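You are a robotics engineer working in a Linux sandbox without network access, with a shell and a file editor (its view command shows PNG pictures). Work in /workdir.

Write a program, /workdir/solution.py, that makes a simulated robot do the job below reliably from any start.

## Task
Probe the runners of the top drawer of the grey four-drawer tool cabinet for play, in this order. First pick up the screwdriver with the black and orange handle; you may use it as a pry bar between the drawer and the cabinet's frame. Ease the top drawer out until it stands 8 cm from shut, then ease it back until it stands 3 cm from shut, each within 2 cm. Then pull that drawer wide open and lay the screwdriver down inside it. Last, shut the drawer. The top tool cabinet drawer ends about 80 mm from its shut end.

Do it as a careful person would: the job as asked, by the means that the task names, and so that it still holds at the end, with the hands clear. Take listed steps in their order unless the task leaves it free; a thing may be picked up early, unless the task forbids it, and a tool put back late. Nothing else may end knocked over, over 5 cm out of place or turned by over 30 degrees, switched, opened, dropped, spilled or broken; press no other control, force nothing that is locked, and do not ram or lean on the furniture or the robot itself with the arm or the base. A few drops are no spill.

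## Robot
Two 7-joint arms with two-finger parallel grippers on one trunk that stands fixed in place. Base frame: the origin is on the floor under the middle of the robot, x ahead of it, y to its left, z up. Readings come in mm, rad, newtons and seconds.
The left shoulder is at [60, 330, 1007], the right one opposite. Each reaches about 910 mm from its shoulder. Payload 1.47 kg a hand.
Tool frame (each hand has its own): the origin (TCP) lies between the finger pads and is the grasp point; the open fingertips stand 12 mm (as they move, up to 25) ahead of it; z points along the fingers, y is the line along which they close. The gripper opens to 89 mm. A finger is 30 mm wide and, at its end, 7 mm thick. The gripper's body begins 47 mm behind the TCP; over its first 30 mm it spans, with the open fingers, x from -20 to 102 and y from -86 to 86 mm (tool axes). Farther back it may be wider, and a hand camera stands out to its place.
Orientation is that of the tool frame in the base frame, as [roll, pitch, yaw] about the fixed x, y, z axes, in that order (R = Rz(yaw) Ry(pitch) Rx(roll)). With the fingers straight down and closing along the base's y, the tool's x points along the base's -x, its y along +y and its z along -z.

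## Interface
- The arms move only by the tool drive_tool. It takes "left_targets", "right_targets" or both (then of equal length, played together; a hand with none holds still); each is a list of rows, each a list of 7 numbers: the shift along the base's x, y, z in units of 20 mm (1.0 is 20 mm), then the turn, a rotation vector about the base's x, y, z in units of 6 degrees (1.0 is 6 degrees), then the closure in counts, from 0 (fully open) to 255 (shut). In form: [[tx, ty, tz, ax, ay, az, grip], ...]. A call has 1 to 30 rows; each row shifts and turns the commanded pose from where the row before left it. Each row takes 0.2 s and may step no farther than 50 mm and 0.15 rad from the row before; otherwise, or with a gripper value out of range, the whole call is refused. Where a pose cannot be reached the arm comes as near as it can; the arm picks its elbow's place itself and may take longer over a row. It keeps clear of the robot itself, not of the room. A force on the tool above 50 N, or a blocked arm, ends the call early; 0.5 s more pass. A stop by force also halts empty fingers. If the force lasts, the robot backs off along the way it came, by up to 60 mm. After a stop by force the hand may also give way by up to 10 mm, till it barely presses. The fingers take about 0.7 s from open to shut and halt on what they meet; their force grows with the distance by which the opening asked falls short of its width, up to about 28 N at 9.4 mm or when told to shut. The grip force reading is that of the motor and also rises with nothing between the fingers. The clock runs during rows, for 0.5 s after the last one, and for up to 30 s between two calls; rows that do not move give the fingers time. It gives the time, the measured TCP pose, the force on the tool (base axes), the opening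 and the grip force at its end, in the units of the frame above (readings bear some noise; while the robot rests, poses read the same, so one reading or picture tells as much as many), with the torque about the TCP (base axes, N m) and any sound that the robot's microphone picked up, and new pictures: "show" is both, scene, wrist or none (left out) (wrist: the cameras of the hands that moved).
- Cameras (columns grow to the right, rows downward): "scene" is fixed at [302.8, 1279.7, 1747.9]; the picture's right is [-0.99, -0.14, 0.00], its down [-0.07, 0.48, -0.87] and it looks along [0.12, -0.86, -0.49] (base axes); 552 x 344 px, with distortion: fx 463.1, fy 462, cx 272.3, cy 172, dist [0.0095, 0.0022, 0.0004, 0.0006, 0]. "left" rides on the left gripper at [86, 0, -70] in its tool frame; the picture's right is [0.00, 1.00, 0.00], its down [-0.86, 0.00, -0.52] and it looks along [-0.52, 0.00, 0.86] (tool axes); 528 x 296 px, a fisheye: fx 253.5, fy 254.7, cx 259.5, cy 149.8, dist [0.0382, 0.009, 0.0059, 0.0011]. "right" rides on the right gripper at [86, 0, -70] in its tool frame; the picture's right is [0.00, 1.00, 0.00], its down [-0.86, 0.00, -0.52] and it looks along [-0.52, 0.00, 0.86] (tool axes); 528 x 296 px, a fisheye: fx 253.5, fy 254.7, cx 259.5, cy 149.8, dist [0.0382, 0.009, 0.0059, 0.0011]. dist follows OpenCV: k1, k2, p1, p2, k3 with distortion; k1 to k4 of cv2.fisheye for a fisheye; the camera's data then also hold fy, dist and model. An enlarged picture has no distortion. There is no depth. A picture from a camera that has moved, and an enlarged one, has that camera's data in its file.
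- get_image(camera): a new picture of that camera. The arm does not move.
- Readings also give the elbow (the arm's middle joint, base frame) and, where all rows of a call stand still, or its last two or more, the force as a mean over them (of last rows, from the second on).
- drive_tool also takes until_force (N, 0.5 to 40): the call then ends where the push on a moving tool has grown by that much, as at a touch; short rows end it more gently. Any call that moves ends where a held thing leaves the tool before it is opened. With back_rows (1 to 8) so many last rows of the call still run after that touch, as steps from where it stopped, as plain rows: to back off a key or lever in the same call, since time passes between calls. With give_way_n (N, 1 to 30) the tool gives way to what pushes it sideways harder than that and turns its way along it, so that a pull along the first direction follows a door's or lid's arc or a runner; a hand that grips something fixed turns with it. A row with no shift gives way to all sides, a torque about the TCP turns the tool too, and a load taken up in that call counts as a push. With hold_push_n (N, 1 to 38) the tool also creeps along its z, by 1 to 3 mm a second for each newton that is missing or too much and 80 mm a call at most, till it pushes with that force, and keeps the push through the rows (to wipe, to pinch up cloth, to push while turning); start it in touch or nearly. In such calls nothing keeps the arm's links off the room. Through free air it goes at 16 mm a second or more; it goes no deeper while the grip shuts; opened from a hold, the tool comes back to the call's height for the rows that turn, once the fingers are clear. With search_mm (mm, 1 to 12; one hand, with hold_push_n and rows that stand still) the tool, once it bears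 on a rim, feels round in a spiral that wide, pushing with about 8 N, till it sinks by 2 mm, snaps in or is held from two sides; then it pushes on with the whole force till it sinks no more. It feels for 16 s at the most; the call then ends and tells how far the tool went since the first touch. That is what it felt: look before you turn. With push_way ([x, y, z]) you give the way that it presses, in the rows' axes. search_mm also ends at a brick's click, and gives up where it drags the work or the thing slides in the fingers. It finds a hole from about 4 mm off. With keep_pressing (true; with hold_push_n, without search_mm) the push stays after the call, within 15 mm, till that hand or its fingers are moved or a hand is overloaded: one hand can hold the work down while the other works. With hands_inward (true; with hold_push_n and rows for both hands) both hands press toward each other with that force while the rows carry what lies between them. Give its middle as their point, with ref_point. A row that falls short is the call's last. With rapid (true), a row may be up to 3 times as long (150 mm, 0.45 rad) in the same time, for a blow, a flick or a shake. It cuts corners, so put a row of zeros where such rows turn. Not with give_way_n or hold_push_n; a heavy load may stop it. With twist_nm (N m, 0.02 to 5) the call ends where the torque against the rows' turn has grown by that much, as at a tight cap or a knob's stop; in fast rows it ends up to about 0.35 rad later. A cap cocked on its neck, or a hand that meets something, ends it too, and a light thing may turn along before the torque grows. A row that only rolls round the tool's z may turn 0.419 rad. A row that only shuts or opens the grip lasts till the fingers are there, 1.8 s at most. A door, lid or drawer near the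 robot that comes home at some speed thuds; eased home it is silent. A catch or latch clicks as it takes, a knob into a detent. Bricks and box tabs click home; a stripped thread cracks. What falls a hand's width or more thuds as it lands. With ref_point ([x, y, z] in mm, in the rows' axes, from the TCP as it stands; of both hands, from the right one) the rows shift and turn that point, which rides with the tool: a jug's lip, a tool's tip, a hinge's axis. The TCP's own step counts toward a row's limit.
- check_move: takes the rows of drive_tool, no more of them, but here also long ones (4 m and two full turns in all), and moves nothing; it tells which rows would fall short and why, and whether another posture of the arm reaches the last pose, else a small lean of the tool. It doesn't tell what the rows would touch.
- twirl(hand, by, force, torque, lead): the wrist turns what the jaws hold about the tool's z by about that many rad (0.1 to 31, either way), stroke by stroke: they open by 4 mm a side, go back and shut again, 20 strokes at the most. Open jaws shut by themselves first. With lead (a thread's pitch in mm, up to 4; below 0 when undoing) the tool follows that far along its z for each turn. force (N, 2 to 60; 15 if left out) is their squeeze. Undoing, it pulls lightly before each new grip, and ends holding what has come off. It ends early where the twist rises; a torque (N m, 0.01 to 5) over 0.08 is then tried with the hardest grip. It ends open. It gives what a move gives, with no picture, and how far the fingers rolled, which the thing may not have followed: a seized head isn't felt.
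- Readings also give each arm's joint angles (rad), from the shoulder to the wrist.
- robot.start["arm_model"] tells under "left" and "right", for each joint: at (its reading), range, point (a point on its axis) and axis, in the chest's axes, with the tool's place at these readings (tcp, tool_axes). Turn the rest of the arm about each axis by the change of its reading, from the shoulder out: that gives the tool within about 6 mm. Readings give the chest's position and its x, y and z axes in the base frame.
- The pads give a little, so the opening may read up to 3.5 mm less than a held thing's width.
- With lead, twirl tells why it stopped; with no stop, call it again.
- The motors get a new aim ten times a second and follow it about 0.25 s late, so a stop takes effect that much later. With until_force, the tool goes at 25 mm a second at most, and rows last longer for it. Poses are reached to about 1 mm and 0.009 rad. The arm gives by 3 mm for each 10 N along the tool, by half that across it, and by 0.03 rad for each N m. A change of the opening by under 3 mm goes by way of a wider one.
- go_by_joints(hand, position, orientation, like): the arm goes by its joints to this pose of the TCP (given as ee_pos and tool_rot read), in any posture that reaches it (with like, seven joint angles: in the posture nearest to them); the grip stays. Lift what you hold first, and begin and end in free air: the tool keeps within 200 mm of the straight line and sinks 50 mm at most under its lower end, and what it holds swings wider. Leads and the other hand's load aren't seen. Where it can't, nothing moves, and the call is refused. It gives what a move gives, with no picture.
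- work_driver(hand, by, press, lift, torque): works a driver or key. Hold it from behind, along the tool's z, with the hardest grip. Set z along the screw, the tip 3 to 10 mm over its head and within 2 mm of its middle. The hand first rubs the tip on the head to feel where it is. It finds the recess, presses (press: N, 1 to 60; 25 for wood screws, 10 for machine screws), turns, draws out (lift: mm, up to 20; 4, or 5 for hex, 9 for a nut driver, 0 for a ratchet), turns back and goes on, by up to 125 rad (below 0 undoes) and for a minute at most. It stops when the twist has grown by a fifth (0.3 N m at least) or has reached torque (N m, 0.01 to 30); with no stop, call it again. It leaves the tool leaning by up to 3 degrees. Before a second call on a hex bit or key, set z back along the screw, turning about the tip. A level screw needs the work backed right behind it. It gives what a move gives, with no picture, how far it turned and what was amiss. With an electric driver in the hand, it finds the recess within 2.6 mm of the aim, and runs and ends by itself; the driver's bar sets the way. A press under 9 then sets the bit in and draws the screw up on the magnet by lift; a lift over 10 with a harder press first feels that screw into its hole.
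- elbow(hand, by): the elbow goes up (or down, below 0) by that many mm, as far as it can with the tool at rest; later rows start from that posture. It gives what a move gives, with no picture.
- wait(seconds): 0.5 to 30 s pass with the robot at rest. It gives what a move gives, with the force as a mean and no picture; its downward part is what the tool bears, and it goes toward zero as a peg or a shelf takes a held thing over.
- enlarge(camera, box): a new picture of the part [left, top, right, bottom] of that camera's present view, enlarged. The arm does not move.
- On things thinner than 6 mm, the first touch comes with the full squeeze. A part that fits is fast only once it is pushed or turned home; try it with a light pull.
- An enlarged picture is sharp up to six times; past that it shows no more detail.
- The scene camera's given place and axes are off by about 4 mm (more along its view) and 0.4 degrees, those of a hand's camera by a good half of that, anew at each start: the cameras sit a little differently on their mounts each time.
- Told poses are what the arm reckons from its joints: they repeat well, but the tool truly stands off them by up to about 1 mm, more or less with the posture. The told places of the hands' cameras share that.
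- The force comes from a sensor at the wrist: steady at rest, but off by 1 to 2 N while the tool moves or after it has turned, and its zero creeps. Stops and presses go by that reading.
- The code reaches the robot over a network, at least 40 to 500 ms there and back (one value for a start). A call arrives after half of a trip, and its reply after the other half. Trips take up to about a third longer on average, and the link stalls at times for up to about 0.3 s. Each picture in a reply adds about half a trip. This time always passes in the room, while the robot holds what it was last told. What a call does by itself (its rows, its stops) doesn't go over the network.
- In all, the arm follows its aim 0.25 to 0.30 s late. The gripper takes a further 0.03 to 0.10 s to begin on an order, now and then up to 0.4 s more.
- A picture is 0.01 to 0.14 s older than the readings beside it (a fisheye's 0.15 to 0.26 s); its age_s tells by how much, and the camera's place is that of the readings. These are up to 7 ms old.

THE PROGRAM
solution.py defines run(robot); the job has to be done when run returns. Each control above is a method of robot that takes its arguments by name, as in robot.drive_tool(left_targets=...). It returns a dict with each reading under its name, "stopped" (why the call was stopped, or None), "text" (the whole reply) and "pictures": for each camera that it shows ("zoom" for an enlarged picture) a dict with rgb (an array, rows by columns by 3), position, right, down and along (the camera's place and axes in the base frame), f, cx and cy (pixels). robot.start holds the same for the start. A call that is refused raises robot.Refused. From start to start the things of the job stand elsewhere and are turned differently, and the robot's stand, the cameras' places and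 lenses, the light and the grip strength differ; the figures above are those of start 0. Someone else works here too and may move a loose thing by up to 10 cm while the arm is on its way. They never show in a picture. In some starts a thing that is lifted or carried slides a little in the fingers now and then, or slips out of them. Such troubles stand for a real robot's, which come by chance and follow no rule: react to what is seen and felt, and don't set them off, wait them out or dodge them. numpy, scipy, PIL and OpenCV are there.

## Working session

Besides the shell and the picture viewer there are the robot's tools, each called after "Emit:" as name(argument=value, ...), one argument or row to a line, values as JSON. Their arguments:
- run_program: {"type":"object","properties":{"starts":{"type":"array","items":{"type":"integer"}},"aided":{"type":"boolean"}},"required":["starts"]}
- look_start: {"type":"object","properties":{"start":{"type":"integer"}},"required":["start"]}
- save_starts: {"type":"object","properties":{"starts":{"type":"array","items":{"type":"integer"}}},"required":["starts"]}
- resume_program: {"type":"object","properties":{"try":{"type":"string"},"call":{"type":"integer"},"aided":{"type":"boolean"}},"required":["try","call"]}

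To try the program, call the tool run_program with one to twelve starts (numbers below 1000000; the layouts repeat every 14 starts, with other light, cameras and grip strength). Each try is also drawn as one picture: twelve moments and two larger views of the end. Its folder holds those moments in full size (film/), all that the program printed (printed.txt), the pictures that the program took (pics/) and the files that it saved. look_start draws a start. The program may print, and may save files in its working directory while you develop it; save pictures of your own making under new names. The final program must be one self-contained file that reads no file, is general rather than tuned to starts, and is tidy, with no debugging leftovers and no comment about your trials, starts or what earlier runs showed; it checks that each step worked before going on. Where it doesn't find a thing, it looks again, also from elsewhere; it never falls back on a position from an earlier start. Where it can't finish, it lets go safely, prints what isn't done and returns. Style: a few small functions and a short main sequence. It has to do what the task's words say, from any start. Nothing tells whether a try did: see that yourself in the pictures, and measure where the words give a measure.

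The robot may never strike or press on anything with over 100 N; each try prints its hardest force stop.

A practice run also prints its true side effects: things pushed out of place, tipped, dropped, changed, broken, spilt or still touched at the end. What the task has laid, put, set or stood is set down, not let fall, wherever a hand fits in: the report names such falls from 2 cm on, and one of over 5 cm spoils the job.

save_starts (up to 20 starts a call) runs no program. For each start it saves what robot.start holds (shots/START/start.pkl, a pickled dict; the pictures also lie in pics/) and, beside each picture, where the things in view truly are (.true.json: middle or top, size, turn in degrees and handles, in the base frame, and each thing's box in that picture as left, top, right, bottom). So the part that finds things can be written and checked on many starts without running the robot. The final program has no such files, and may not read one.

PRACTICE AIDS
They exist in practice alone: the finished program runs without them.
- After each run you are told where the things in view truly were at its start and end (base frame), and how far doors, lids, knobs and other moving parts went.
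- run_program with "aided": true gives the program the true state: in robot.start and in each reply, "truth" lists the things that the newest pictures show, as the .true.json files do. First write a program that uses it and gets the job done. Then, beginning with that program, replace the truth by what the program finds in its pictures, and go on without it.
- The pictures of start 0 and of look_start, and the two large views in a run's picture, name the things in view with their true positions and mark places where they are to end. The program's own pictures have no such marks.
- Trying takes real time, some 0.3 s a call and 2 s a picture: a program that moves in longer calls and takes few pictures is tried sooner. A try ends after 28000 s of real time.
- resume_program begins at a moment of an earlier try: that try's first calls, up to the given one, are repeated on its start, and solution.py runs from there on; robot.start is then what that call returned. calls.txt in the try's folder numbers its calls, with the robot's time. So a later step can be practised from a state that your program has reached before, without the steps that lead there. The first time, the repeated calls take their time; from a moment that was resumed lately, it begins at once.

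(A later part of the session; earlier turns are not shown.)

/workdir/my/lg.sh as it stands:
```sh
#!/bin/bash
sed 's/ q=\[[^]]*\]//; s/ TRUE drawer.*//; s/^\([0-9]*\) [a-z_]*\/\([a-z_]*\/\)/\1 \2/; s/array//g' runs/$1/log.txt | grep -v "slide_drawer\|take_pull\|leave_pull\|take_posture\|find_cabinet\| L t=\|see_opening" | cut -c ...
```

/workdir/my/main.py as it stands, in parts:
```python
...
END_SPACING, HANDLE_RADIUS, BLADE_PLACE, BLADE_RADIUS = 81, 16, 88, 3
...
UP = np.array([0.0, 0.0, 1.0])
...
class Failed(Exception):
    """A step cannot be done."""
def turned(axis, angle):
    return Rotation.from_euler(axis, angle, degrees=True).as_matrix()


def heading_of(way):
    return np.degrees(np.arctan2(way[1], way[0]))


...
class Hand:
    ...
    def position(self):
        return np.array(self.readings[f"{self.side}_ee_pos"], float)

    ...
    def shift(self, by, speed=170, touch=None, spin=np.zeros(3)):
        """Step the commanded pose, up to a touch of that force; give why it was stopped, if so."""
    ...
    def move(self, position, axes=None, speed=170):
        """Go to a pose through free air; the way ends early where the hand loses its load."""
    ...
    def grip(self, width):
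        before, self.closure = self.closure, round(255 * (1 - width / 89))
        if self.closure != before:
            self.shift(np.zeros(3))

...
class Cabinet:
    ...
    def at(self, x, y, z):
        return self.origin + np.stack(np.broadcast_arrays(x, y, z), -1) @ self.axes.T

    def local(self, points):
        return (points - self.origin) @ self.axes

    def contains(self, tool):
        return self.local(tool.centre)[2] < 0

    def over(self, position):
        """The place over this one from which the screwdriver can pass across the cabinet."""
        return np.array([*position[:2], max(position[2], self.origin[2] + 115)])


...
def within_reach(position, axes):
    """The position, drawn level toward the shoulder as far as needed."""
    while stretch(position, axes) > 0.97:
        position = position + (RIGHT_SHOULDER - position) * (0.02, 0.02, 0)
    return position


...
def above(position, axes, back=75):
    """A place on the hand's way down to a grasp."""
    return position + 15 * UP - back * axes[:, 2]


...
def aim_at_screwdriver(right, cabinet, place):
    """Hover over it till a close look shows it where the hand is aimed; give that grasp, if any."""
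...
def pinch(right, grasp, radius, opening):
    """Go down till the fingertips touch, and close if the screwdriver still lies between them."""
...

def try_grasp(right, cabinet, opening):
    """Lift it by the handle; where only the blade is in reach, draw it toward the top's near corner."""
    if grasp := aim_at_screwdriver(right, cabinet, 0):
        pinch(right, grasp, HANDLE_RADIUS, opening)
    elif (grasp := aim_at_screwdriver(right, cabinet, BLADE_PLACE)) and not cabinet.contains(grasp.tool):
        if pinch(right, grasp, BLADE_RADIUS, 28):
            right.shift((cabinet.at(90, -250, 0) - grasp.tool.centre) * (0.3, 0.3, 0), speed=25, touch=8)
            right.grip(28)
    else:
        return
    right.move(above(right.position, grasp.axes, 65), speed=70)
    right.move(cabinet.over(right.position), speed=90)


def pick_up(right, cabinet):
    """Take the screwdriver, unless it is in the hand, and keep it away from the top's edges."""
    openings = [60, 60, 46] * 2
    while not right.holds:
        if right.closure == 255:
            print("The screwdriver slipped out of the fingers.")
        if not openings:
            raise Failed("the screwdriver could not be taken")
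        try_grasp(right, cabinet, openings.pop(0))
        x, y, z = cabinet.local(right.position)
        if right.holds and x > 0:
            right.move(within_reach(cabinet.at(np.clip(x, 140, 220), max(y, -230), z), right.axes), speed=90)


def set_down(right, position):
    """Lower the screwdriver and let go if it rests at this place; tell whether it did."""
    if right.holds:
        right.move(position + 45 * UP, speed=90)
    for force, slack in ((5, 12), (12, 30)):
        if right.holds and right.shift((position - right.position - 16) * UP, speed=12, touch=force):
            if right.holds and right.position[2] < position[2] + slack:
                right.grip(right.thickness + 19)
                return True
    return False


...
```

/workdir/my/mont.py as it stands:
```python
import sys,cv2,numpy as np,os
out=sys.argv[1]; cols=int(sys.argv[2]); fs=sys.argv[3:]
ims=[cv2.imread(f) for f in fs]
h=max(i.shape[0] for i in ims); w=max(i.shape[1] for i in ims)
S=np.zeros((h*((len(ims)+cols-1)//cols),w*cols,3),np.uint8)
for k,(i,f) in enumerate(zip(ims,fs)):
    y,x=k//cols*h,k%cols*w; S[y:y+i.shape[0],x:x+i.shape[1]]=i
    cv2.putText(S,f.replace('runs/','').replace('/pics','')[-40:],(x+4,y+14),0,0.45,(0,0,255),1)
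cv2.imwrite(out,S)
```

```bash
cd /workdir && my/lg.sh 023_start173 | cut -c1-190 | sed -n 24,140p; ls runs/023_start173/pics | head -60
```

```text
27 try_grasp/move R t=40.8 p=[676.5, -67.9, 1076.3] F=[0.3, 0.1, -0.9] w=88.9/34.1
28 pick_up/move R t=41.9 p=[664.7, -35.3, 1077.6] F=[0.2, 0.4, -0.7] w=88.9/34.1
29 pick_up/move R t=46.1 p=[636.0, -24.9, 1058.4] F=[1.4, 0.7, 0.5] w=88.9/34.1
30 job/pick_up R t=47.2 p=[636.0, -24.9, 1058.4] F=[1.4, 0.7, 1.0] w=88.9/43.9
31 job/pick_up R t=48.5 p=[636.0, -24.9, 1058.2] F=[1.2, 0.8, 1.2] w=88.9/0.0
32 find_screwdriver/grip R t=50.0 p=[636.0, -24.9, 1058.2] F=[1.2, 0.8, 1.2] w=88.9/88.9
33 look_for_screwdriver/look R TRUE tool [674.0, 12.0, 985.0] yaw 177.0 tilt 22 cz 985.0
   = see_screwdriver (([672.7,  12.3, 983. ]), 176.8)
   = plan_grasp (([667.7,  12.6, 996.6]), ([ -3.2,   0. , -20. ]))
34 aim_at_screwdriver/move R t=54.6 p=[642.2, 13.0, 1082.6] F=[0.7, -0.2, 0.2] w=88.9/88.9
35 look_for_screwdriver/look R TRUE tool [674.0, 12.0, 985.0] yaw 177.0 tilt 22 cz 985.0
   = see_screwdriver (([666.9,  16.7, 983. ]), 178.2)
36 pinch/grip R t=56.6 p=[641.8, 13.6, 1082.3] F=[0.5, 0.0, 0.0] w=88.9/60.1
37 pinch/move R t=57.5 p=[636.8, 18.7, 1082.4] F=[0.6, 0.2, 0.2] w=88.9/60.1
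38 try_grasp/pinch R t=60.1 p=[652.1, 17.3, 1039.3] F=[0.0, -0.4, 0.2] w=88.9/60.1
39 pinch/look R TRUE tool [674.0, 12.0, 985.0] yaw 177.0 tilt 22 cz 985.0
   = see_in_place True
40 try_grasp/pinch R t=63.2 p=[658.1, 17.9, 1024.7] F=[-0.3, -0.8, 1.3] w=88.9/60.1 STOP touch
41 try_grasp/move R t=65.1 p=[634.4, 19.0, 1099.4] F=[0.0, 0.1, -0.5] w=88.9/60.1
42 find_screwdriver/grip R t=66.1 p=[635.0, 18.7, 1100.0] F=[-0.1, 0.1, -0.2] w=88.9/88.9
43 look_for_screwdriver/look R TRUE tool [674.0, 12.0, 985.0] yaw 177.0 tilt 22 cz 985.0
   = see_screwdriver (([667.8,  15.6, 983. ]), 177.8)
   = plan_grasp (([662.9,  15.8, 996.6]), ([ -2.2,   0. , -20. ]))
44 aim_at_screwdriver/move R t=67.9 p=[636.9, 16.3, 1081.3] F=[-0.5, 0.0, -0.6] w=88.9/88.9
45 look_for_screwdriver/look R TRUE tool [674.0, 12.0, 985.0] yaw 177.0 tilt 22 cz 985.0
   = see_screwdriver (([667.3,  15.9, 983. ]), 178.2)
46 pinch/grip R t=69.8 p=[637.0, 16.3, 1081.4] F=[-0.1, 0.1, -0.5] w=88.9/60.1
47 try_grasp/pinch R t=72.3 p=[652.4, 16.4, 1040.6] F=[-0.1, 0.3, -0.1] w=88.9/60.1
48 pinch/look R TRUE tool [674.0, 12.0, 985.0] yaw 177.0 tilt 22 cz 985.0
   = see_in_place True
49 try_grasp/pinch R t=75.3 p=[659.3, 17.1, 1024.5] F=[0.0, -1.0, 1.5] w=88.9/60.1 STOP touch
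50 try_grasp/move R t=77.2 p=[636.3, 17.8, 1099.0] F=[0.0, 0.0, -0.5] w=88.9/60.1
51 find_screwdriver/grip R t=78.2 p=[636.3, 17.8, 1099.3] F=[0.0, 0.2, 0.1] w=88.9/88.9
52 look_for_screwdriver/look R TRUE tool [674.0, 12.0, 985.0] yaw 177.0 tilt 22 cz 985.0
   = see_screwdriver (([667.7,  15.7, 983. ]), 177.7)
   = plan_grasp (([662.8,  15.9, 996.6]), ([ -2.3,   0. , -20. ]))
53 aim_at_screwdriver/move R t=80.2 p=[636.7, 15.9, 1082.3] F=[0.0, -0.1, 0.0] w=88.9/88.9
54 look_for_screwdriver/look R TRUE tool [674.0, 12.0, 985.0] yaw 177.0 tilt 22 cz 985.0
   = see_screwdriver (([667.6,  15.4, 983. ]), 177.8)
55 pinch/grip R t=82.2 p=[636.6, 16.0, 1082.3] F=[-0.2, 0.1, -0.3] w=88.9/46.0
56 try_grasp/pinch R t=84.9 p=[653.0, 16.0, 1038.9] F=[0.0, 0.2, 0.0] w=88.9/46.0
57 pinch/look R TRUE tool [674.0, 12.0, 985.0] yaw 177.0 tilt 22 cz 985.0
   = see_in_place True
58 try_grasp/pinch R t=87.8 p=[658.6, 16.6, 1026.7] F=[0.7, -0.8, 1.4] w=88.9/46.0 STOP touch
59 try_grasp/move R t=89.7 p=[635.6, 17.5, 1101.6] F=[0.1, 0.0, -0.4] w=88.9/46.0
60 find_screwdriver/grip R t=91.0 p=[635.7, 17.5, 1102.1] F=[0.3, -0.2, -0.4] w=88.9/88.4
61 look_for_screwdriver/look R TRUE tool [674.0, 12.0, 985.0] yaw 177.0 tilt 22 cz 985.0
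   = see_screwdriver (([667.6,  15.6, 983. ]), 178.0)
   = plan_grasp (([662.7,  15.8, 996.6]), ([ -2.,   0., -20.]))
62 aim_at_screwdriver/move R t=92.7 p=[636.3, 16.4, 1081.6] F=[0.1, -0.3, -0.3] w=88.9/88.4
63 look_for_screwdriver/look R TRUE tool [674.0, 12.0, 985.0] yaw 177.0 tilt 22 cz 985.0
   = see_screwdriver (([668. ,  15.7, 983. ]), 178.2)
64 pinch/grip R t=94.8 p=[636.6, 16.5, 1081.9] F=[0.3, 0.0, 0.1] w=88.9/59.5
65 try_grasp/pinch R t=97.5 p=[652.8, 16.1, 1039.3] F=[-0.2, -0.4, -0.6] w=88.9/59.5
66 pinch/look R TRUE tool [674.0, 12.0, 985.0] yaw 177.0 tilt 22 cz 985.0
   = see_in_place True
67 try_grasp/pinch R t=100.5 p=[660.0, 16.6, 1024.3] F=[0.4, -0.2, 1.6] w=88.9/59.5 STOP touch
68 try_grasp/move R t=102.3 p=[636.5, 17.3, 1099.9] F=[-0.3, 0.2, 0.0] w=88.9/59.5
69 find_screwdriver/grip R t=103.4 p=[636.5, 17.2, 1099.8] F=[0.0, 0.1, 0.2] w=88.9/88.4
70 look_for_screwdriver/look R TRUE tool [674.0, 12.0, 985.0] yaw 177.0 tilt 22 cz 985.0
   = see_screwdriver (([667.6,  15.6, 983. ]), 178.0)
   = plan_grasp (([662.6,  15.8, 996.6]), ([ -2.,   0., -20.]))
71 aim_at_screwdriver/move R t=105.2 p=[636.8, 15.8, 1081.6] F=[0.0, 0.1, -0.3] w=88.9/88.4
72 look_for_screwdriver/look R TRUE tool [674.0, 12.0, 985.0] yaw 177.0 tilt 22 cz 985.0
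   = see_screwdriver (([667.5,  15.7, 983. ]), 177.9)
73 pinch/grip R t=107.2 p=[636.7, 16.0, 1081.5] F=[0.2, 0.4, -0.1] w=88.9/59.5
74 try_grasp/pinch R t=109.7 p=[652.0, 16.5, 1040.1] F=[-0.4, -0.3, 0.4] w=88.9/59.5
75 pinch/look R TRUE tool [674.0, 12.0, 985.0] yaw 177.0 tilt 22 cz 985.0
   = see_in_place True
76 try_grasp/pinch R t=112.8 p=[659.7, 16.1, 1024.7] F=[1.4, -0.3, 2.2] w=88.9/59.5 STOP touch
77 try_grasp/move R t=114.7 p=[636.2, 16.4, 1099.4] F=[0.3, 0.2, 0.5] w=88.9/59.5
78 find_screwdriver/grip R t=115.8 p=[636.3, 16.5, 1099.2] F=[0.3, 0.1, 0.1] w=88.9/88.4
79 look_for_screwdriver/look R TRUE tool [674.0, 12.0, 985.0] yaw 177.0 tilt 22 cz 985.0
   = see_screwdriver (([667.8,  15.6, 983. ]), 177.8)
   = plan_grasp (([662.9,  15.8, 996.6]), ([ -2.2,   0. , -20. ]))
80 aim_at_screwdriver/move R t=117.7 p=[637.3, 16.8, 1083.8] F=[-0.3, -0.2, 0.4] w=88.9/88.4
81 look_for_screwdriver/look R TRUE tool [674.0, 12.0, 985.0] yaw 177.0 tilt 22 cz 985.0
   = see_screwdriver (([667.7,  15.5, 983. ]), 177.8)
82 pinch/grip R t=120.0 p=[637.4, 16.8, 1082.8] F=[0.8, 0.4, 0.2] w=88.9/46.0
83 try_grasp/pinch R t=122.7 p=[652.8, 15.9, 1039.2] F=[-0.2, 0.0, -0.1] w=88.9/46.0
84 pinch/look R TRUE tool [674.0, 12.0, 985.0] yaw 177.0 tilt 22 cz 985.0
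   = see_in_place True
85 try_grasp/pinch R t=125.9 p=[660.4, 16.0, 1020.6] F=[0.6, -0.5, 1.6] w=88.9/46.0 STOP touch
86 try_grasp/move R t=127.7 p=[636.7, 16.7, 1096.3] F=[0.5, 0.2, 0.1] w=88.9/46.0
000_left.json
000_left.png
000_right.json
000_right.png
000_scene.json
000_scene.png
007_left.json
007_left.png
010_left.json
010_left.png
012_left.json
012_left.png
013_right.json
013_right.png
016_right.json
016_right.png
018_right.json
018_right.png
022_right.json
022_right.png
031_right.json
031_right.png
041_right.json
041_right.png
044_right.json
044_right.png
049_right.json
049_right.png
054_right.json
054_right.png
056_right.json
056_right.png
060_right.json
060_right.png
065_right.json
065_right.png
067_right.json
067_right.png
071_right.json
071_right.png
076_right.json
076_right.png
078_right.json
078_right.png
082_right.json
082_right.png
087_right.json
087_right.png
089_right.json
089_right.png
093_right.json
093_right.png
098_right.json
098_right.png
100_right.json
100_right.png
104_right.json
104_right.png
```

View /workdir/runs/023_start173/film.png

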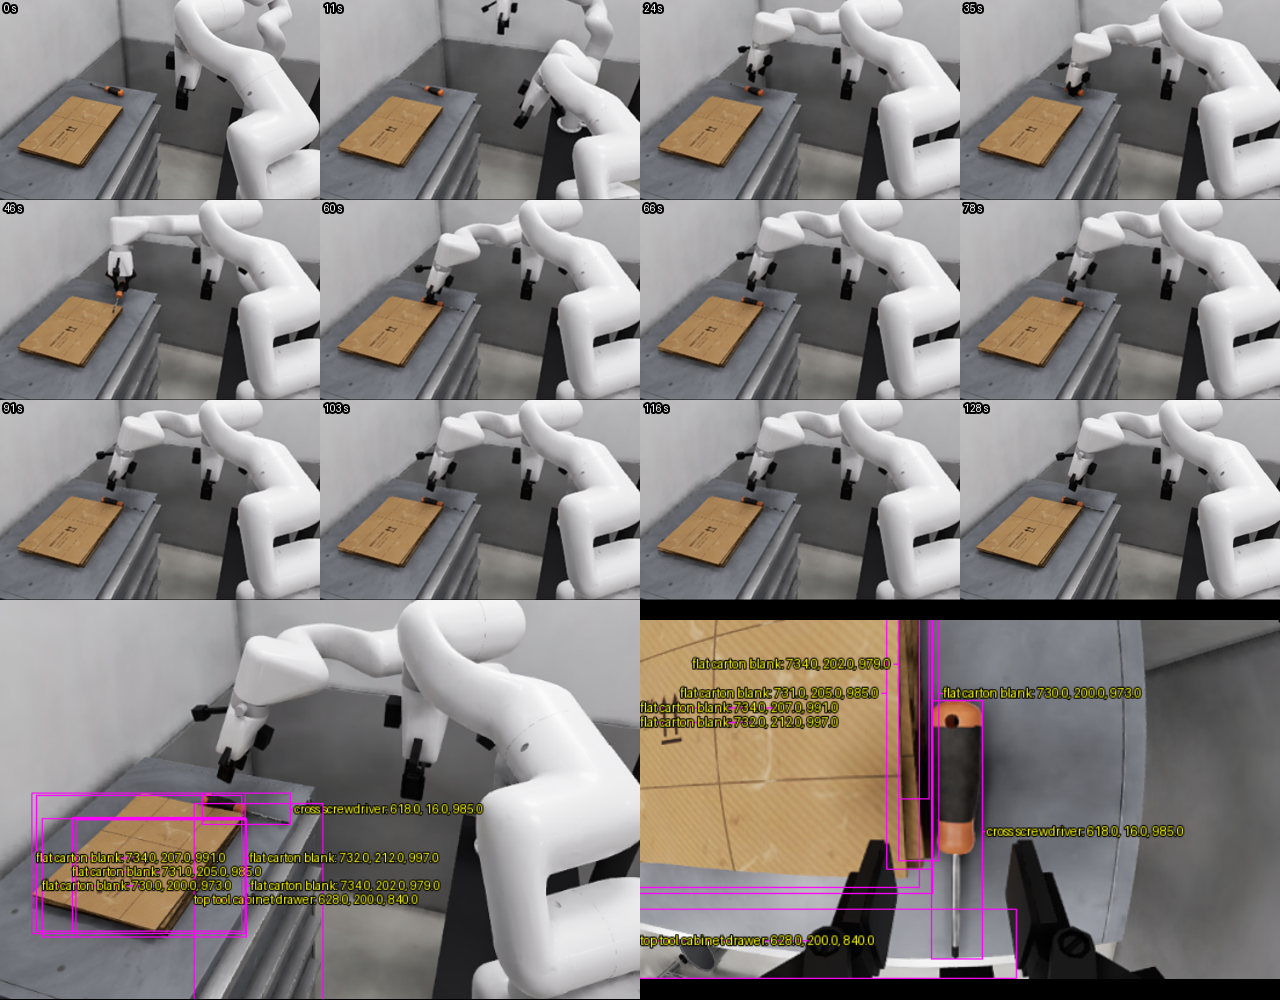

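```bash
cd /workdir && python - <<'E'
s=open('my/main.py').read()
old=s[s.index('def try_grasp('):s.index('def set_down(')]
new='''def try_grasp(right, cabinet, opening):
    """Lift it by the handle, or else draw it by the blade toward the top's near corner."""
    if opening > 2 * HANDLE_RADIUS and (grasp := aim_at_screwdriver(right, cabinet, 0)):
        pinch(right, grasp, HANDLE_RADIUS, opening)
    elif (grasp := aim_at_screwdriver(right, cabinet, BLADE_PLACE)) and not cabinet.contains(grasp.tool):
        if pinch(right, grasp, BLADE_RADIUS, min(opening, 28)):
            right.shift((cabinet.at(90, -250, 0) - grasp.tool.centre) * (0.3, 0.8, 0), speed=25, touch=8)
            right.grip(28)
    else:
        return
    right.move(above(right.position, grasp.axes, 65), speed=70)
    right.move(cabinet.over(right.position), speed=90)


def pick_up(right, cabinet):
    """Take the screwdriver, unless it is in the hand, and keep it away from the top's edges."""
    openings = [60, 60, 46, 20] * 2 + [46]  # narrower where the fingers find no room beside it
    while not right.holds:
        if right.closure == 255:
            print("The screwdriver slipped out of the fingers.")
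        if not openings:
            raise Failed("the screwdriver could not be taken")
        try_grasp(right, cabinet, openings.pop(0))
        x, y, z = cabinet.local(right.position)
        if right.holds and x > 0:
            right.move(within_reach(cabinet.at(np.clip(x, 140, 220), max(y, -230), z), right.axes), speed=90)


'''
s=s.replace(old,new)
open('my/main.py','w').write(s)
E
cat > my/inject3.py <<'E'

_pick = pick_up
_did = []
def pick_up(right, cabinet):
    _pick(right, cabinet)
    if not _did:
        _did.append(1)
        rng = np.random.default_rng(int(abs(right.position[0]) * 1000 + abs(right.position[1]) * 10))
        axes = turned("z", -heading_of(right.axes[:, 0])) @ right.axes
        p = within_reach(cabinet.at(rng.uniform(170, 300), -235, 115), axes)
        right.move(p, axes, speed=90)
        right.move(np.array([*p[:2], right.grasp.position[2] + 1]), speed=40)
        right.grip(89)
        right.shift(3 * UP)
        right.move(above(right.position, axes, 60))
        q = right.position
        right.grip(0)
        right.move(q - (0, 40, 0))
        right.move(np.array([p[0], p[1] - 40, right.grasp.position[2] + 6]), speed=40)
        right.shift(np.array([0, cabinet.at(0, -187 - 23, 0)[1] - right.position[1], 0]), speed=10, touch=3)
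        right.move(above(right.position, axes, 65) - (0, 10, 0), speed=40)
        print('INJECTED at', cabinet.local(right.position))
        _pick(right, cabinet)
        raise Failed('test over')
E
cat my/main.py my/inject3.py my/debug.py > solution.py
```

```text
(no output)
```

Emit:
run_program(
  starts=[163,164,165,166,167,168,169,170,172,173],
  aided=true,
)

```text
start 163: the program ran to its end; ended at 92 s after 58 calls; force stops 0; side effects: none; picture: runs/024_start163/film.png
truly, at the start (base frame, mm): cross screwdriver middle [688.0, -205.0, 985.0], turned 172.0 degrees; top tool cabinet drawer middle [628.0, 100.0, 840.0], slid to 0.0 (shut 0.0, open 375.0); flat carton blank middle [730.0, 108.0, 997.0], turned -91.0 degrees; flat carton blank middle [733.0, 106.0, 991.0], turned -88.0 degrees; flat carton blank middle [730.0, 104.0, 985.0], turned -90.0 degrees; flat carton blank middle [733.0, 102.0, 979.0], turned -92.0 degrees; flat carton blank middle [730.0, 100.0, 973.0], turned -89.0 degrees
truly, at the end (base frame, mm): cross screwdriver middle [606.0, -136.0, 985.0], turned -160.0 degrees; top tool cabinet drawer middle [628.0, 100.0, 840.0], slid to 0.0 (shut 0.0, open 375.0); flat carton blank middle [730.0, 108.0, 997.0], turned -91.0 degrees; flat carton blank middle [730.0, 104.0, 985.0], turned -90.0 degrees; flat carton blank middle [733.0, 106.0, 991.0], turned -88.0 degrees; flat carton blank middle [733.0, 102.0, 979.0], turned -92.0 degrees; flat carton blank middle [730.0, 100.0, 973.0], turned -89.0 degrees
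truly, parts that move: top tool cabinet drawer slides from 0 (shut) to 375 (open) mm: 0 at the start, 0 to 0 on the way, 0 at the end; second tool cabinet drawer slides from 0 (shut) to 375 (open) mm: 0 at the start, 0 to 0 on the way, 0 at the end
INJECTED at [ 164.7 -260.8  143.8]
The screwdriver slipped out of the fingers.
Stopped: test over. Not done: pick up the screwdriver; ease the drawer out to 8 cm; ease it back to 3 cm; pull it wide open; lay the screwdriver in it; shut it.

start 164: the program ran to its end; ended at 213 s after 164 calls; force stops 0; side effects: screwdriver was dropped, not set down; cross screwdriver was let fall 6 cm into its place; picture: runs/024_start164/film.png
truly, at the start (base frame, mm): cross screwdriver middle [793.0, -223.0, 985.0], turned 4.0 degrees; top tool cabinet drawer middle [628.0, 100.0, 840.0], slid to 0.0 (shut 0.0, open 375.0); flat carton blank middle [730.0, 108.0, 997.0], turned -91.0 degrees
truly, at the end (base frame, mm): cross screwdriver middle [709.0, -127.0, 982.0], turned -33.0 degrees; top tool cabinet drawer middle [628.0, 100.0, 840.0], slid to 0.0 (shut 0.0, open 375.0); flat carton blank middle [731.0, 112.0, 997.0], turned -91.0 degrees; flat carton blank middle [734.0, 109.0, 991.0], turned -88.0 degrees; flat carton blank middle [731.0, 107.0, 985.0], turned -90.0 degrees; flat carton blank middle [734.0, 105.0, 979.0], turned -92.0 degrees; flat carton blank middle [731.0, 103.0, 973.0], turned -89.0 degrees
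truly, parts that move: top tool cabinet drawer slides from 0 (shut) to 375 (open) mm: 0 at the start, 0 to 0 on the way, 0 at the end; second tool cabinet drawer slides from 0 (shut) to 375 (open) mm: 0 at the start, 0 to 0 on the way, 0 at the end
INJECTED at [ 176.2 -238.4  147.8]
The screwdriver slipped out of the fingers.
The screwdriver slipped out of the fingers.
Stopped: the screwdriver could not be taken. Not done: pick up the screwdriver; ease the drawer out to 8 cm; ease it back to 3 cm; pull it wide open; lay the screwdriver in it; shut it.

start 165: the program ran to its end; ended at 115 s after 60 calls; force stops 0; side effects: none; picture: runs/024_start165/film.png
truly, at the start (base frame, mm): cross screwdriver middle [654.0, -172.0, 985.0], turned -15.0 degrees; top tool cabinet drawer middle [678.0, 100.0, 840.0], slid to 0.0 (shut 0.0, open 375.0)
truly, at the end (base frame, mm): cross screwdriver middle [706.0, -177.0, 985.0], turned -73.0 degrees; top tool cabinet drawer middle [678.0, 100.0, 840.0], slid to 0.0 (shut 0.0, open 375.0); flat carton blank middle [780.0, 108.0, 997.0], turned -91.0 degrees; flat carton blank middle [780.0, 104.0, 985.0], turned -90.0 degrees; flat carton blank middle [783.0, 106.0, 991.0], turned -88.0 degrees; flat carton blank middle [783.0, 102.0, 979.0], turned -92.0 degrees; flat carton blank middle [780.0, 100.0, 973.0], turned -89.0 degrees
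truly, parts that move: top tool cabinet drawer slides from 0 (shut) to 375 (open) mm: 0 at the start, 0 to 0 on the way, 0 at the end; second tool cabinet drawer slides from 0 (shut) to 375 (open) mm: 0 at the start, 0 to 0 on the way, 0 at the end
INJECTED at [ 138.3 -217.   144.9]
The screwdriver slipped out of the fingers.
Stopped: test over. Not done: pick up the screwdriver; ease the drawer out to 8 cm; ease it back to 3 cm; pull it wide open; lay the screwdriver in it; shut it.

start 166: the program ran to its end; ended at 93 s after 58 calls; force stops 0; side effects: none; picture: runs/024_start166/film.png
truly, at the start (base frame, mm): cross screwdriver middle [695.0, -242.0, 985.0], turned -113.0 degrees; top tool cabinet drawer middle [678.0, 100.0, 840.0], slid to 0.0 (shut 0.0, open 375.0)
truly, at the end (base frame, mm): cross screwdriver middle [692.0, -140.0, 985.0], turned -167.0 degrees; top tool cabinet drawer middle [678.0, 100.0, 840.0], slid to 0.0 (shut 0.0, open 375.0); flat carton blank middle [780.0, 108.0, 997.0], turned -91.0 degrees; flat carton blank middle [783.0, 106.0, 991.0], turned -88.0 degrees; flat carton blank middle [780.0, 104.0, 985.0], turned -90.0 degrees; flat carton blank middle [783.0, 102.0, 979.0], turned -92.0 degrees; flat carton blank middle [780.0, 100.0, 973.0], turned -89.0 degrees
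truly, parts that move: top tool cabinet drawer slides from 0 (shut) to 375 (open) mm: 0 at the start, 0 to 0 on the way, 0 at the end; second tool cabinet drawer slides from 0 (shut) to 375 (open) mm: 0 at the start, 0 to 0 on the way, 0 at the end
INJECTED at [ 222.  -271.2  141.4]
The screwdriver slipped out of the fingers.
Stopped: test over. Not done: pick up the screwdriver; ease the drawer out to 8 cm; ease it back to 3 cm; pull it wide open; lay the screwdriver in it; shut it.

start 167: the program ran to its end; ended at 102 s after 58 calls; force stops 0; side effects: none; picture: runs/024_start167/film.png
truly, at the start (base frame, mm): cross screwdriver middle [756.0, -140.0, 985.0], turned 178.0 degrees; top tool cabinet drawer middle [628.0, 150.0, 840.0], slid to 0.0 (shut 0.0, open 375.0)
truly, at the end (base frame, mm): cross screwdriver middle [646.0, -89.0, 985.0], turned -164.0 degrees; top tool cabinet drawer middle [628.0, 150.0, 840.0], slid to 0.0 (shut 0.0, open 375.0); flat carton blank middle [730.0, 158.0, 997.0], turned -91.0 degrees; flat carton blank middle [733.0, 156.0, 991.0], turned -88.0 degrees; flat carton blank middle [730.0, 154.0, 985.0], turned -90.0 degrees; flat carton blank middle [733.0, 152.0, 979.0], turned -92.0 degrees; flat carton blank middle [730.0, 150.0, 973.0], turned -89.0 degrees
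truly, parts that move: top tool cabinet drawer slides from 0 (shut) to 375 (open) mm: 0 at the start, 0 to 0 on the way, 0 at the end; second tool cabinet drawer slides from 0 (shut) to 375 (open) mm: 0 at the start, 0 to 0 on the way, 0 at the end
INJECTED at [ 202.6 -264.4  131.7]
The screwdriver slipped out of the fingers.
Stopped: test over. Not done: pick up the screwdriver; ease the drawer out to 8 cm; ease it back to 3 cm; pull it wide open; lay the screwdriver in it; shut it.

start 168: the program ran to its end; ended at 95 s after 59 calls; force stops 0; side effects: none; picture: runs/024_start168/film.png
truly, at the start (base frame, mm): cross screwdriver middle [773.0, -82.0, 985.0], turned -164.0 degrees; top tool cabinet drawer middle [628.0, 200.0, 840.0], slid to 0.0 (shut 0.0, open 375.0)
truly, at the end (base frame, mm): cross screwdriver middle [651.0, -39.0, 985.0], turned -163.0 degrees; top tool cabinet drawer middle [628.0, 200.0, 840.0], slid to 0.0 (shut 0.0, open 375.0); flat carton blank middle [730.0, 208.0, 997.0], turned -91.0 degrees; flat carton blank middle [733.0, 206.0, 991.0], turned -88.0 degrees; flat carton blank middle [730.0, 204.0, 985.0], turned -90.0 degrees; flat carton blank middle [733.0, 202.0, 979.0], turned -92.0 degrees; flat carton blank middle [730.0, 200.0, 973.0], turned -89.0 degrees
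truly, parts that move: top tool cabinet drawer slides from 0 (shut) to 375 (open) mm: 0 at the start, 0 to 0 on the way, 0 at the end; second tool cabinet drawer slides from 0 (shut) to 375 (open) mm: 0 at the start, 0 to 0 on the way, 0 at the end
INJECTED at [ 253.1 -259.4  137.5]
The screwdriver slipped out of the fingers.
Stopped: test over. Not done: pick up the screwdriver; ease the drawer out to 8 cm; ease it back to 3 cm; pull it wide open; lay the screwdriver in it; shut it.

start 169: the program ran to its end; ended at 90 s after 57 calls; force stops 0; side effects: none; picture: runs/024_start169/film.png
truly, at the start (base frame, mm): cross screwdriver middle [753.0, -155.0, 985.0], turned -34.0 degrees; top tool cabinet drawer middle [628.0, 100.0, 840.0], slid to 0.0 (shut 0.0, open 375.0)
truly, at the end (base frame, mm): cross screwdriver middle [695.0, -136.0, 982.0], turned -41.0 degrees; top tool cabinet drawer middle [628.0, 100.0, 840.0], slid to 0.0 (shut 0.0, open 375.0); flat carton blank middle [733.0, 103.0, 979.0], turned -92.0 degrees; flat carton blank middle [730.0, 100.0, 973.0], turned -89.0 degrees; flat carton blank middle [732.0, 116.0, 997.0], turned -91.0 degrees; flat carton blank middle [732.0, 111.0, 985.0], turned -90.0 degrees; flat carton blank middle [735.0, 114.0, 991.0], turned -88.0 degrees
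truly, parts that move: top tool cabinet drawer slides from 0 (shut) to 375 (open) mm: 0 at the start, 0 to 0 on the way, 0 at the end; second tool cabinet drawer slides from 0 (shut) to 375 (open) mm: 0 at the start, 0 to 0 on the way, 0 at the end
INJECTED at [ 153.  -236.3  143.8]
The screwdriver slipped out of the fingers.
Stopped: test over. Not done: pick up the screwdriver; ease the drawer out to 8 cm; ease it back to 3 cm; pull it wide open; lay the screwdriver in it; shut it.

start 170: the program ran to its end; ended at 105 s after 71 calls; force stops 0; side effects: none; picture: runs/024_start170/film.png
truly, at the start (base frame, mm): cross screwdriver middle [788.0, -91.0, 985.0], turned -4.0 degrees; top tool cabinet drawer middle [628.0, 150.0, 840.0], slid to 0.0 (shut 0.0, open 375.0)
truly, at the end (base frame, mm): cross screwdriver middle [686.0, -88.0, 982.0], turned -39.0 degrees; top tool cabinet drawer middle [628.0, 150.0, 840.0], slid to 0.0 (shut 0.0, open 375.0); flat carton blank middle [731.0, 162.0, 997.0], turned -91.0 degrees; flat carton blank middle [733.0, 158.0, 991.0], turned -88.0 degrees; flat carton blank middle [730.0, 155.0, 985.0], turned -90.0 degrees; flat carton blank middle [733.0, 153.0, 979.0], turned -92.0 degrees; flat carton blank middle [730.0, 151.0, 973.0], turned -89.0 degrees
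truly, parts that move: top tool cabinet drawer slides from 0 (shut) to 375 (open) mm: 0 at the start, 0 to 0 on the way, 0 at the end; second tool cabinet drawer slides from 0 (shut) to 375 (open) mm: 0 at the start, 0 to 0 on the way, 0 at the end
INJECTED at [ 210.9 -238.7  144.9]
The screwdriver slipped out of the fingers.
Stopped: test over. Not done: pick up the screwdriver; ease the drawer out to 8 cm; ease it back to 3 cm; pull it wide open; lay the screwdriver in it; shut it.

start 172: the program ran to its end; ended at 91 s after 58 calls; force stops 0; side effects: none; picture: runs/024_start172/film.png
truly, at the start (base frame, mm): cross screwdriver middle [628.0, -90.0, 985.0], turned 160.0 degrees; top tool cabinet drawer middle [678.0, 150.0, 840.0], slid to 0.0 (shut 0.0, open 375.0)
truly, at the end (base frame, mm): cross screwdriver middle [642.0, -101.0, 985.0], turned -155.0 degrees; top tool cabinet drawer middle [678.0, 150.0, 840.0], slid to 0.0 (shut 0.0, open 375.0); flat carton blank middle [780.0, 158.0, 997.0], turned -91.0 degrees; flat carton blank middle [780.0, 154.0, 985.0], turned -90.0 degrees; flat carton blank middle [783.0, 156.0, 991.0], turned -88.0 degrees; flat carton blank middle [780.0, 150.0, 973.0], turned -89.0 degrees; flat carton blank middle [783.0, 152.0, 979.0], turned -92.0 degrees
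truly, parts that move: top tool cabinet drawer slides from 0 (shut) to 375 (open) mm: 0 at the start, 0 to 0 on the way, 0 at the end; second tool cabinet drawer slides from 0 (shut) to 375 (open) mm: 0 at the start, 0 to 0 on the way, 0 at the end
INJECTED at [ 166.6 -278.9  147.2]
The screwdriver slipped out of the fingers.
Stopped: test over. Not done: pick up the screwdriver; ease the drawer out to 8 cm; ease it back to 3 cm; pull it wide open; lay the screwdriver in it; shut it.

start 173: the program ran to its end; ended at 92 s after 59 calls; force stops 0; side effects: none; picture: runs/024_start173/film.png
truly, at the start (base frame, mm): cross screwdriver middle [753.0, -88.0, 985.0], turned -13.0 degrees; top tool cabinet drawer middle [628.0, 200.0, 840.0], slid to 0.0 (shut 0.0, open 375.0)
truly, at the end (base frame, mm): cross screwdriver middle [725.0, -41.0, 985.0], turned -12.0 degrees; top tool cabinet drawer middle [628.0, 200.0, 840.0], slid to 0.0 (shut 0.0, open 375.0); flat carton blank middle [730.0, 208.0, 997.0], turned -91.0 degrees; flat carton blank middle [730.0, 204.0, 985.0], turned -90.0 degrees; flat carton blank middle [733.0, 206.0, 991.0], turned -88.0 degrees; flat carton blank middle [733.0, 202.0, 979.0], turned -92.0 degrees; flat carton blank middle [730.0, 200.0, 973.0], turned -89.0 degrees
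truly, parts that move: top tool cabinet drawer slides from 0 (shut) to 375 (open) mm: 0 at the start, 0 to 0 on the way, 0 at the end; second tool cabinet drawer slides from 0 (shut) to 375 (open) mm: 0 at the start, 0 to 0 on the way, 0 at the end
INJECTED at [ 200.9 -274.3  141.6]
The screwdriver slipped out of the fingers.
Stopped: test over. Not done: pick up the screwdriver; ease the drawer out to 8 cm; ease it back to 3 cm; pull it wide open; lay the screwdriver in it; shut it.
```

```bash
cd /workdir && my/lg.sh 024_start164 | grep -v "plan_grasp\|/grip\|aim_at.*move" | cut -c1-150 | sed -n 22,110p
```

```text
30 pick_up/move R t=42.9 p=[669.5, -132.0, 1051.9] F=[-0.4, -0.1, -0.9] w=88.9/34.3
31 pick_up/move R t=44.9 p=[669.6, -131.8, 1001.1] F=[0.5, 0.2, 0.5] w=88.9/34.3
33 job/pick_up R t=46.9 p=[669.2, -131.9, 1002.7] F=[-0.2, -0.1, -0.2] w=88.9/88.9
34 pick_up/move R t=48.1 p=[653.5, -131.9, 1076.0] F=[0.2, 0.2, 0.0] w=88.9/88.9
36 pick_up/move R t=50.5 p=[653.6, -171.9, 1075.8] F=[-0.1, 0.1, 0.1] w=88.9/0.0
37 pick_up/move R t=52.9 p=[669.0, -172.2, 1005.6] F=[-0.3, 0.3, 0.3] w=88.9/0.0
38 job/pick_up R t=58.6 p=[668.9, -124.6, 1005.6] F=[-0.1, 0.0, -0.2] w=88.9/0.0 STOP touch
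39 pick_up/move R t=61.4 p=[652.4, -135.4, 1083.8] F=[0.1, -0.2, -0.1] w=88.9/0.0
41 look_for_screwdriver/look R TRUE tool [689.0, -98.0, 985.0] yaw -38.0 tilt 0 cz 985.0
   = see_screwdriver (([686.6, -94.1, 980. ]), -39.4)
43 look_for_screwdriver/look R TRUE tool [689.0, -98.0, 985.0] yaw -38.0 tilt 0 cz 985.0
   = see_screwdriver (([690. , -96.7, 980. ]), -38.8)
45 pinch/move R t=67.5 p=[666.7, -77.3, 1079.4] F=[0.2, 0.5, 0.1] w=88.9/60.1
46 try_grasp/pinch R t=70.0 p=[678.6, -86.9, 1035.9] F=[0.1, -0.1, 0.0] w=88.9/60.1
47 pinch/look R TRUE tool [689.0, -98.0, 985.0] yaw -38.0 tilt 0 cz 985.0
   = see_in_place True
48 try_grasp/pinch R t=73.0 p=[684.1, -91.4, 1019.1] F=[-0.4, -0.6, 1.9] w=88.9/60.1 STOP touch
49 try_grasp/move R t=74.8 p=[666.0, -77.5, 1093.5] F=[0.1, 0.0, -0.5] w=88.9/60.1
51 look_for_screwdriver/look R TRUE tool [689.0, -98.0, 985.0] yaw -38.0 tilt 0 cz 985.0
   = see_screwdriver (([689.1, -95.4, 980. ]), -38.6)
53 look_for_screwdriver/look R TRUE tool [689.0, -98.0, 985.0] yaw -38.0 tilt 0 cz 985.0
   = see_screwdriver (([689. , -95.6, 980. ]), -38.7)
55 try_grasp/pinch R t=81.5 p=[677.5, -86.1, 1036.6] F=[0.2, 0.1, -0.2] w=88.9/60.1
56 pinch/look R TRUE tool [689.0, -98.0, 985.0] yaw -38.0 tilt 0 cz 985.0
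   = see_in_place True
57 try_grasp/pinch R t=84.5 p=[683.3, -89.9, 1018.2] F=[-0.3, -0.5, 2.1] w=88.9/60.1 STOP touch
58 try_grasp/move R t=86.2 p=[665.0, -76.3, 1093.4] F=[0.1, 0.1, -0.2] w=88.9/60.1
60 look_for_screwdriver/look R TRUE tool [689.0, -98.0, 985.0] yaw -38.0 tilt 0 cz 985.0
   = see_screwdriver (([689.3, -95.8, 980. ]), -38.6)
62 look_for_screwdriver/look R TRUE tool [689.0, -98.0, 985.0] yaw -38.0 tilt 0 cz 985.0
   = see_screwdriver (([689.4, -94.9, 980. ]), -38.5)
64 try_grasp/pinch R t=92.8 p=[677.7, -85.7, 1036.8] F=[0.0, 0.0, 0.1] w=88.9/45.5
65 pinch/look R TRUE tool [689.0, -98.0, 985.0] yaw -38.0 tilt 0 cz 985.0
   = see_in_place True
66 try_grasp/pinch R t=95.8 p=[685.7, -92.2, 1008.5] F=[-0.4, -0.1, 0.0] w=88.9/45.5
67 try_grasp/pinch R t=97.7 p=[686.7, -91.0, 1003.3] F=[-0.1, 0.1, 0.9] w=88.9/45.5 STOP touch
68 try_grasp/pinch R t=98.5 p=[685.4, -92.3, 1005.7] F=[0.3, 0.1, -0.1] w=88.9/45.5
70 try_grasp/pinch R t=101.5 p=[685.5, -92.1, 998.5] F=[0.1, -0.2, 0.9] w=88.9/40.3 STOP touch
71 try_grasp/pinch R t=102.3 p=[685.2, -92.3, 1000.2] F=[0.0, 0.1, 0.4] w=88.9/40.3
72 pinch/look R TRUE tool [689.0, -98.0, 985.0] yaw -38.0 tilt 0 cz 985.0
   = see_in_place True
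74 try_grasp/move R t=105.7 p=[667.7, -77.9, 1075.7] F=[0.1, 0.0, -0.1] w=88.9/0.0
76 look_for_screwdriver/look R TRUE tool [662.0, -95.0, 986.0] yaw -33.0 tilt 101 cz 982.0
   = see_screwdriver (([659.8, -92.2, 980. ]), -30.8)
78 look_for_screwdriver/look R TRUE tool [662.0, -95.0, 986.0] yaw -33.0 tilt 101 cz 982.0
   = see_screwdriver None
79 look_for_screwdriver/look R TRUE tool [662.0, -95.0, 986.0] yaw -33.0 tilt 101 cz 982.0
   = see_screwdriver None
80 find_screwdriver/move R t=112.2 p=[645.7, -126.5, 1216.6] F=[-0.2, -0.2, -0.1] w=88.9/88.9
81 look_for_screwdriver/look R TRUE tool [662.0, -95.0, 986.0] yaw -33.0 tilt 101 cz 982.0
   = see_screwdriver (([662.1, -93.8, 980. ]), -31.3)
83 look_for_screwdriver/look R TRUE tool [662.0, -95.0, 986.0] yaw -33.0 tilt 101 cz 982.0
   = see_screwdriver None
84 look_for_screwdriver/look R TRUE tool [662.0, -95.0, 986.0] yaw -33.0 tilt 101 cz 982.0
   = see_screwdriver None
85 find_screwdriver/move R t=118.0 p=[645.9, -127.0, 1217.6] F=[0.2, 0.1, 0.2] w=88.9/88.9
86 look_for_screwdriver/look R TRUE tool [662.0, -95.0, 986.0] yaw -33.0 tilt 101 cz 982.0
   = see_screwdriver (([661.8, -92.8, 980. ]), -31.3)
88 look_for_screwdriver/look R TRUE tool [662.0, -95.0, 986.0] yaw -33.0 tilt 101 cz 982.0
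   = see_screwdriver None
89 look_for_screwdriver/look R TRUE tool [662.0, -95.0, 986.0] yaw -33.0 tilt 101 cz 982.0
   = see_screwdriver None
90 find_screwdriver/move R t=123.9 p=[645.9, -126.1, 1216.3] F=[-0.4, 0.0, 0.0] w=88.9/88.9
91 look_for_screwdriver/look R TRUE tool [662.0, -95.0, 986.0] yaw -33.0 tilt 101 cz 982.0
   = see_screwdriver (([661.8, -93.4, 980. ]), -31.2)
93 look_for_screwdriver/look R TRUE tool [662.0, -95.0, 986.0] yaw -33.0 tilt 101 cz 982.0
   = see_screwdriver None
94 look_for_screwdriver/look R TRUE tool [662.0, -95.0, 986.0] yaw -33.0 tilt 101 cz 982.0
   = see_screwdriver None
95 find_screwdriver/move R t=129.9 p=[645.3, -126.1, 1216.6] F=[-0.1, -0.1, -0.1] w=88.9/88.9
96 look_for_screwdriver/look R TRUE tool [662.0, -95.0, 986.0] yaw -33.0 tilt 101 cz 982.0
   = see_screwdriver (([660.9, -94. , 980. ]), -31.3)
98 look_for_screwdriver/look R TRUE tool [662.0, -95.0, 986.0] yaw -33.0 tilt 101 cz 982.0
   = see_screwdriver None
99 look_for_screwdriver/look R TRUE tool [662.0, -95.0, 986.0] yaw -33.0 tilt 101 cz 982.0
   = see_screwdriver None
100 find_screwdriver/move R t=135.5 p=[646.0, -126.1, 1216.0] F=[0.1, 0.0, -0.2] w=88.9/88.9
101 look_for_screwdriver/look R TRUE tool [662.0, -95.0, 986.0] yaw -33.0 tilt 101 cz 982.0
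   = see_screwdriver (([661.7, -93.4, 980. ]), -31.1)
102 look_for_screwdriver/look R TRUE tool [662.0, -95.0, 986.0] yaw -33.0 tilt 101 cz 982.0
   = see_screwdriver (([661.8, -93.4, 980. ]), -31.2)
104 look_for_screwdriver/look R TRUE tool [662.0, -95.0, 986.0] yaw -33.0 tilt 101 cz 982.0
   = see_screwdriver (([659.5, -91.3, 980. ]), -30.9)
106 pinch/move R t=141.2 p=[646.2, -83.6, 1080.9] F=[-0.2, 0.1, 0.0] w=88.9/60.1
107 try_grasp/pinch R t=143.6 p=[653.5, -87.3, 1036.8] F=[0.0, 0.1, 0.0] w=88.9/60.1
108 pinch/look R TRUE tool [662.0, -95.0, 986.0] yaw -33.0 tilt 101 cz 982.0
   = see_in_place True
109 try_grasp/pinch R t=146.4 p=[656.5, -88.4, 1022.9] F=[-0.2, -1.0, 2.1] w=88.9/60.1 STOP touch
110 try_grasp/move R t=148.2 p=[645.8, -82.2, 1100.9] F=[0.1, 0.2, -0.1] w=88.9/60.1
```

View /workdir/runs/024_start164/film.png

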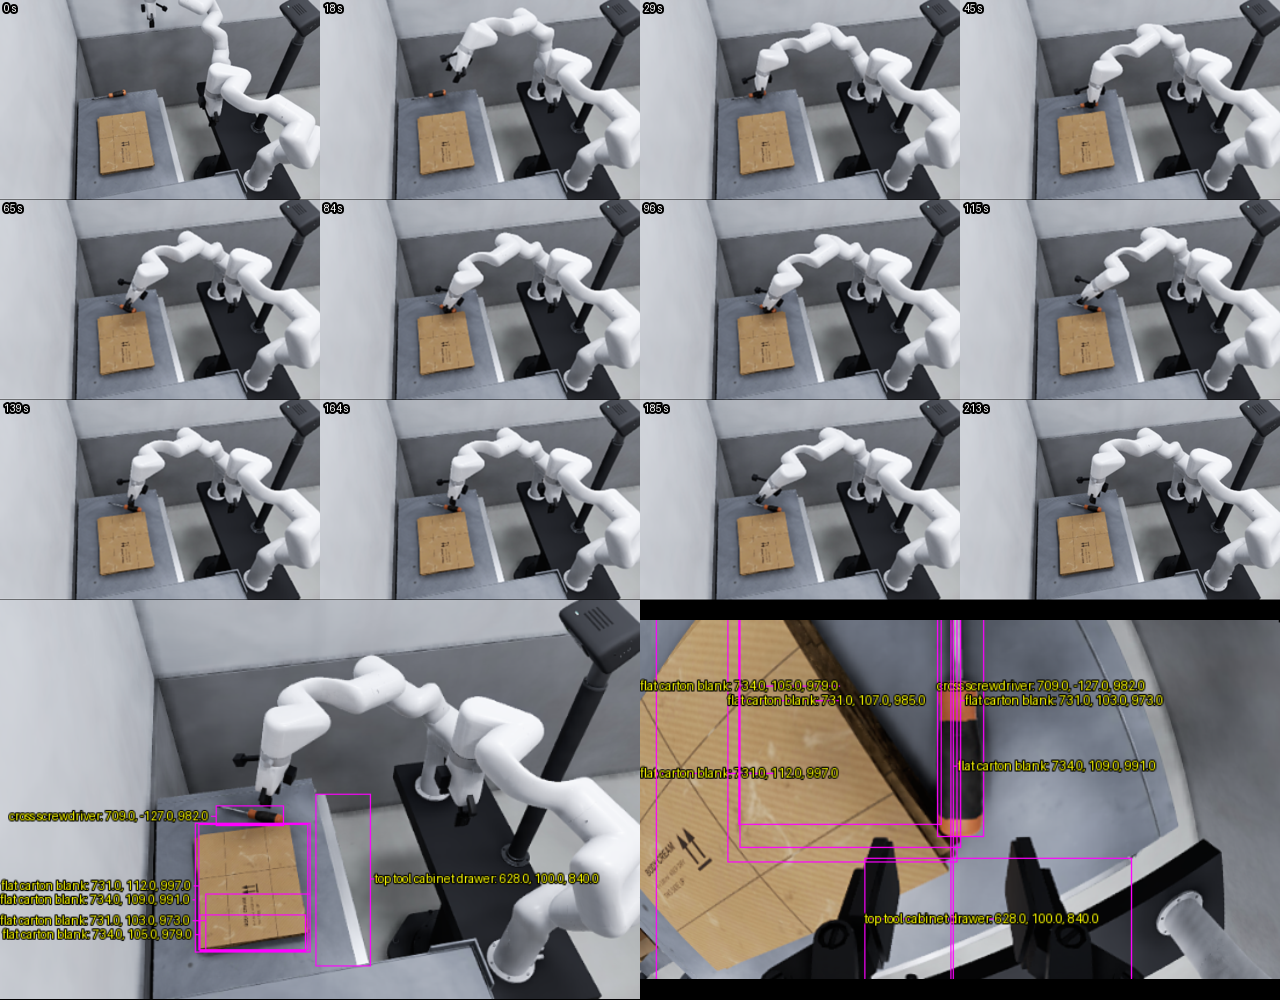

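```bash
cd /workdir && grep -n "^7[0-8] \|plan_grasp" runs/024_start164/log.txt | sed 's/ q=\[[^]]*\]//' | cut -c1-170 | sed -n 4,18p; ls runs/024_start164/pics/*right.png | tr '\n' ' ' | sed 's/runs\/024_start164\/pics\///g'; grep -n get_image runs/024_start164/calls.txt | sed -n 17,24p
```

```text
77:   = plan_grasp (array([685.5, -92.7, 993.6]), array([-38.6,   0. , -20. ]))
89:70 pick_up/try_grasp/pinch R t=101.5 p=[685.5, -92.1, 998.5] F=[0.1, -0.2, 0.9] w=88.9/40.3 STOP touch
90:71 pick_up/try_grasp/pinch R t=102.3 p=[685.2, -92.3, 1000.2] F=[0.0, 0.1, 0.4] w=88.9/40.3
91:72 try_grasp/pinch/look R TRUE tool [689.0, -98.0, 985.0] yaw -38.0 tilt 0 cz 985.0 TRUE drawer 0.0
93:73 pinch/close_on/grip R t=103.9 p=[685.3, -92.6, 1000.5] F=[-0.3, -0.8, 0.3] w=88.9/33.5
94:74 pick_up/try_grasp/move R t=105.7 p=[667.7, -77.9, 1075.7] F=[0.1, 0.0, -0.1] w=88.9/0.0
95:75 aim_at_screwdriver/find_screwdriver/grip R t=107.3 p=[667.7, -78.0, 1076.0] F=[-0.1, 0.1, 0.0] w=88.9/88.9
96:76 find_screwdriver/look_for_screwdriver/look R TRUE tool [662.0, -95.0, 986.0] yaw -33.0 tilt 101 cz 982.0 TRUE drawer 0.0
98:   = plan_grasp (array([ 731.1, -134.8,  993.6]), array([-30.8,   0. , -20. ]))
99:77 try_grasp/aim_at_screwdriver/move R t=109.1 p=[709.2, -121.8, 1079.4] F=[-0.3, 0.2, 0.0] w=88.9/88.9
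100:78 aim_at_screwdriver/look_for_screwdriver/look R TRUE tool [662.0, -95.0, 986.0] yaw -33.0 tilt 101 cz 982.0 TRUE drawer 0.0
107:   = plan_grasp (array([ 731.8, -136.1,  993.9]), array([-31.3,   0. , -25. ]))
116:   = plan_grasp (array([ 731.5, -135.1,  993.9]), array([-31.3,   0. , -25. ]))
125:   = plan_grasp (array([ 731.6, -135.6,  993.9]), array([-31.2,   0. , -25. ]))
134:   = plan_grasp (array([ 731.9, -137.1,  993.6]), array([-31.3,   0. , -20. ]))
000_right.png 013_right.png 016_right.png 018_right.png 023_right.png 032_right.png 051_right.png 054_right.png 058_right.png 063_right.png 065_right.png 069_right.png 074_right.png 076_right.png 080_right.png 089_right.png 094_right.png 096_right.png 097_right.png 099_right.png 102_right.png 103_right.png 105_right.png 107_right.png 108_right.png 111_right.png 113_right.png 114_right.png 117_right.png 119_right.png 120_right.png 122_right.png 123_right.png 126_right.png 130_right.png 135_right.png 137_right.png 141_right.png 145_right.png 147_right.png 151_right.png 155_right.png 158_right.png 159_right.png 161_right.png 163_right.png 164_right.png 166_right.png 169_right.png 170_right.png 172_right.png 174_right.png 175_right.png 177_right.png 180_right.png 181_right.png 183_right.png 184_right.png 186_right.png 191_right.png 65:65 92.9 s get_image
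72:72 102.4 s get_image
76:76 107.3 s get_image
78:78 109.1 s get_image
79:79 109.6 s get_image
81:81 112.3 s get_image
83:83 115.0 s get_image
84:84 115.6 s get_image
```

```bash
cd /workdir && P=runs/024_start164/pics; python my/mont.py my/m.png 2 $P/094_right.png $P/096_right.png $P/102_right.png $P/089_right.png
```

```text
(no output)
```

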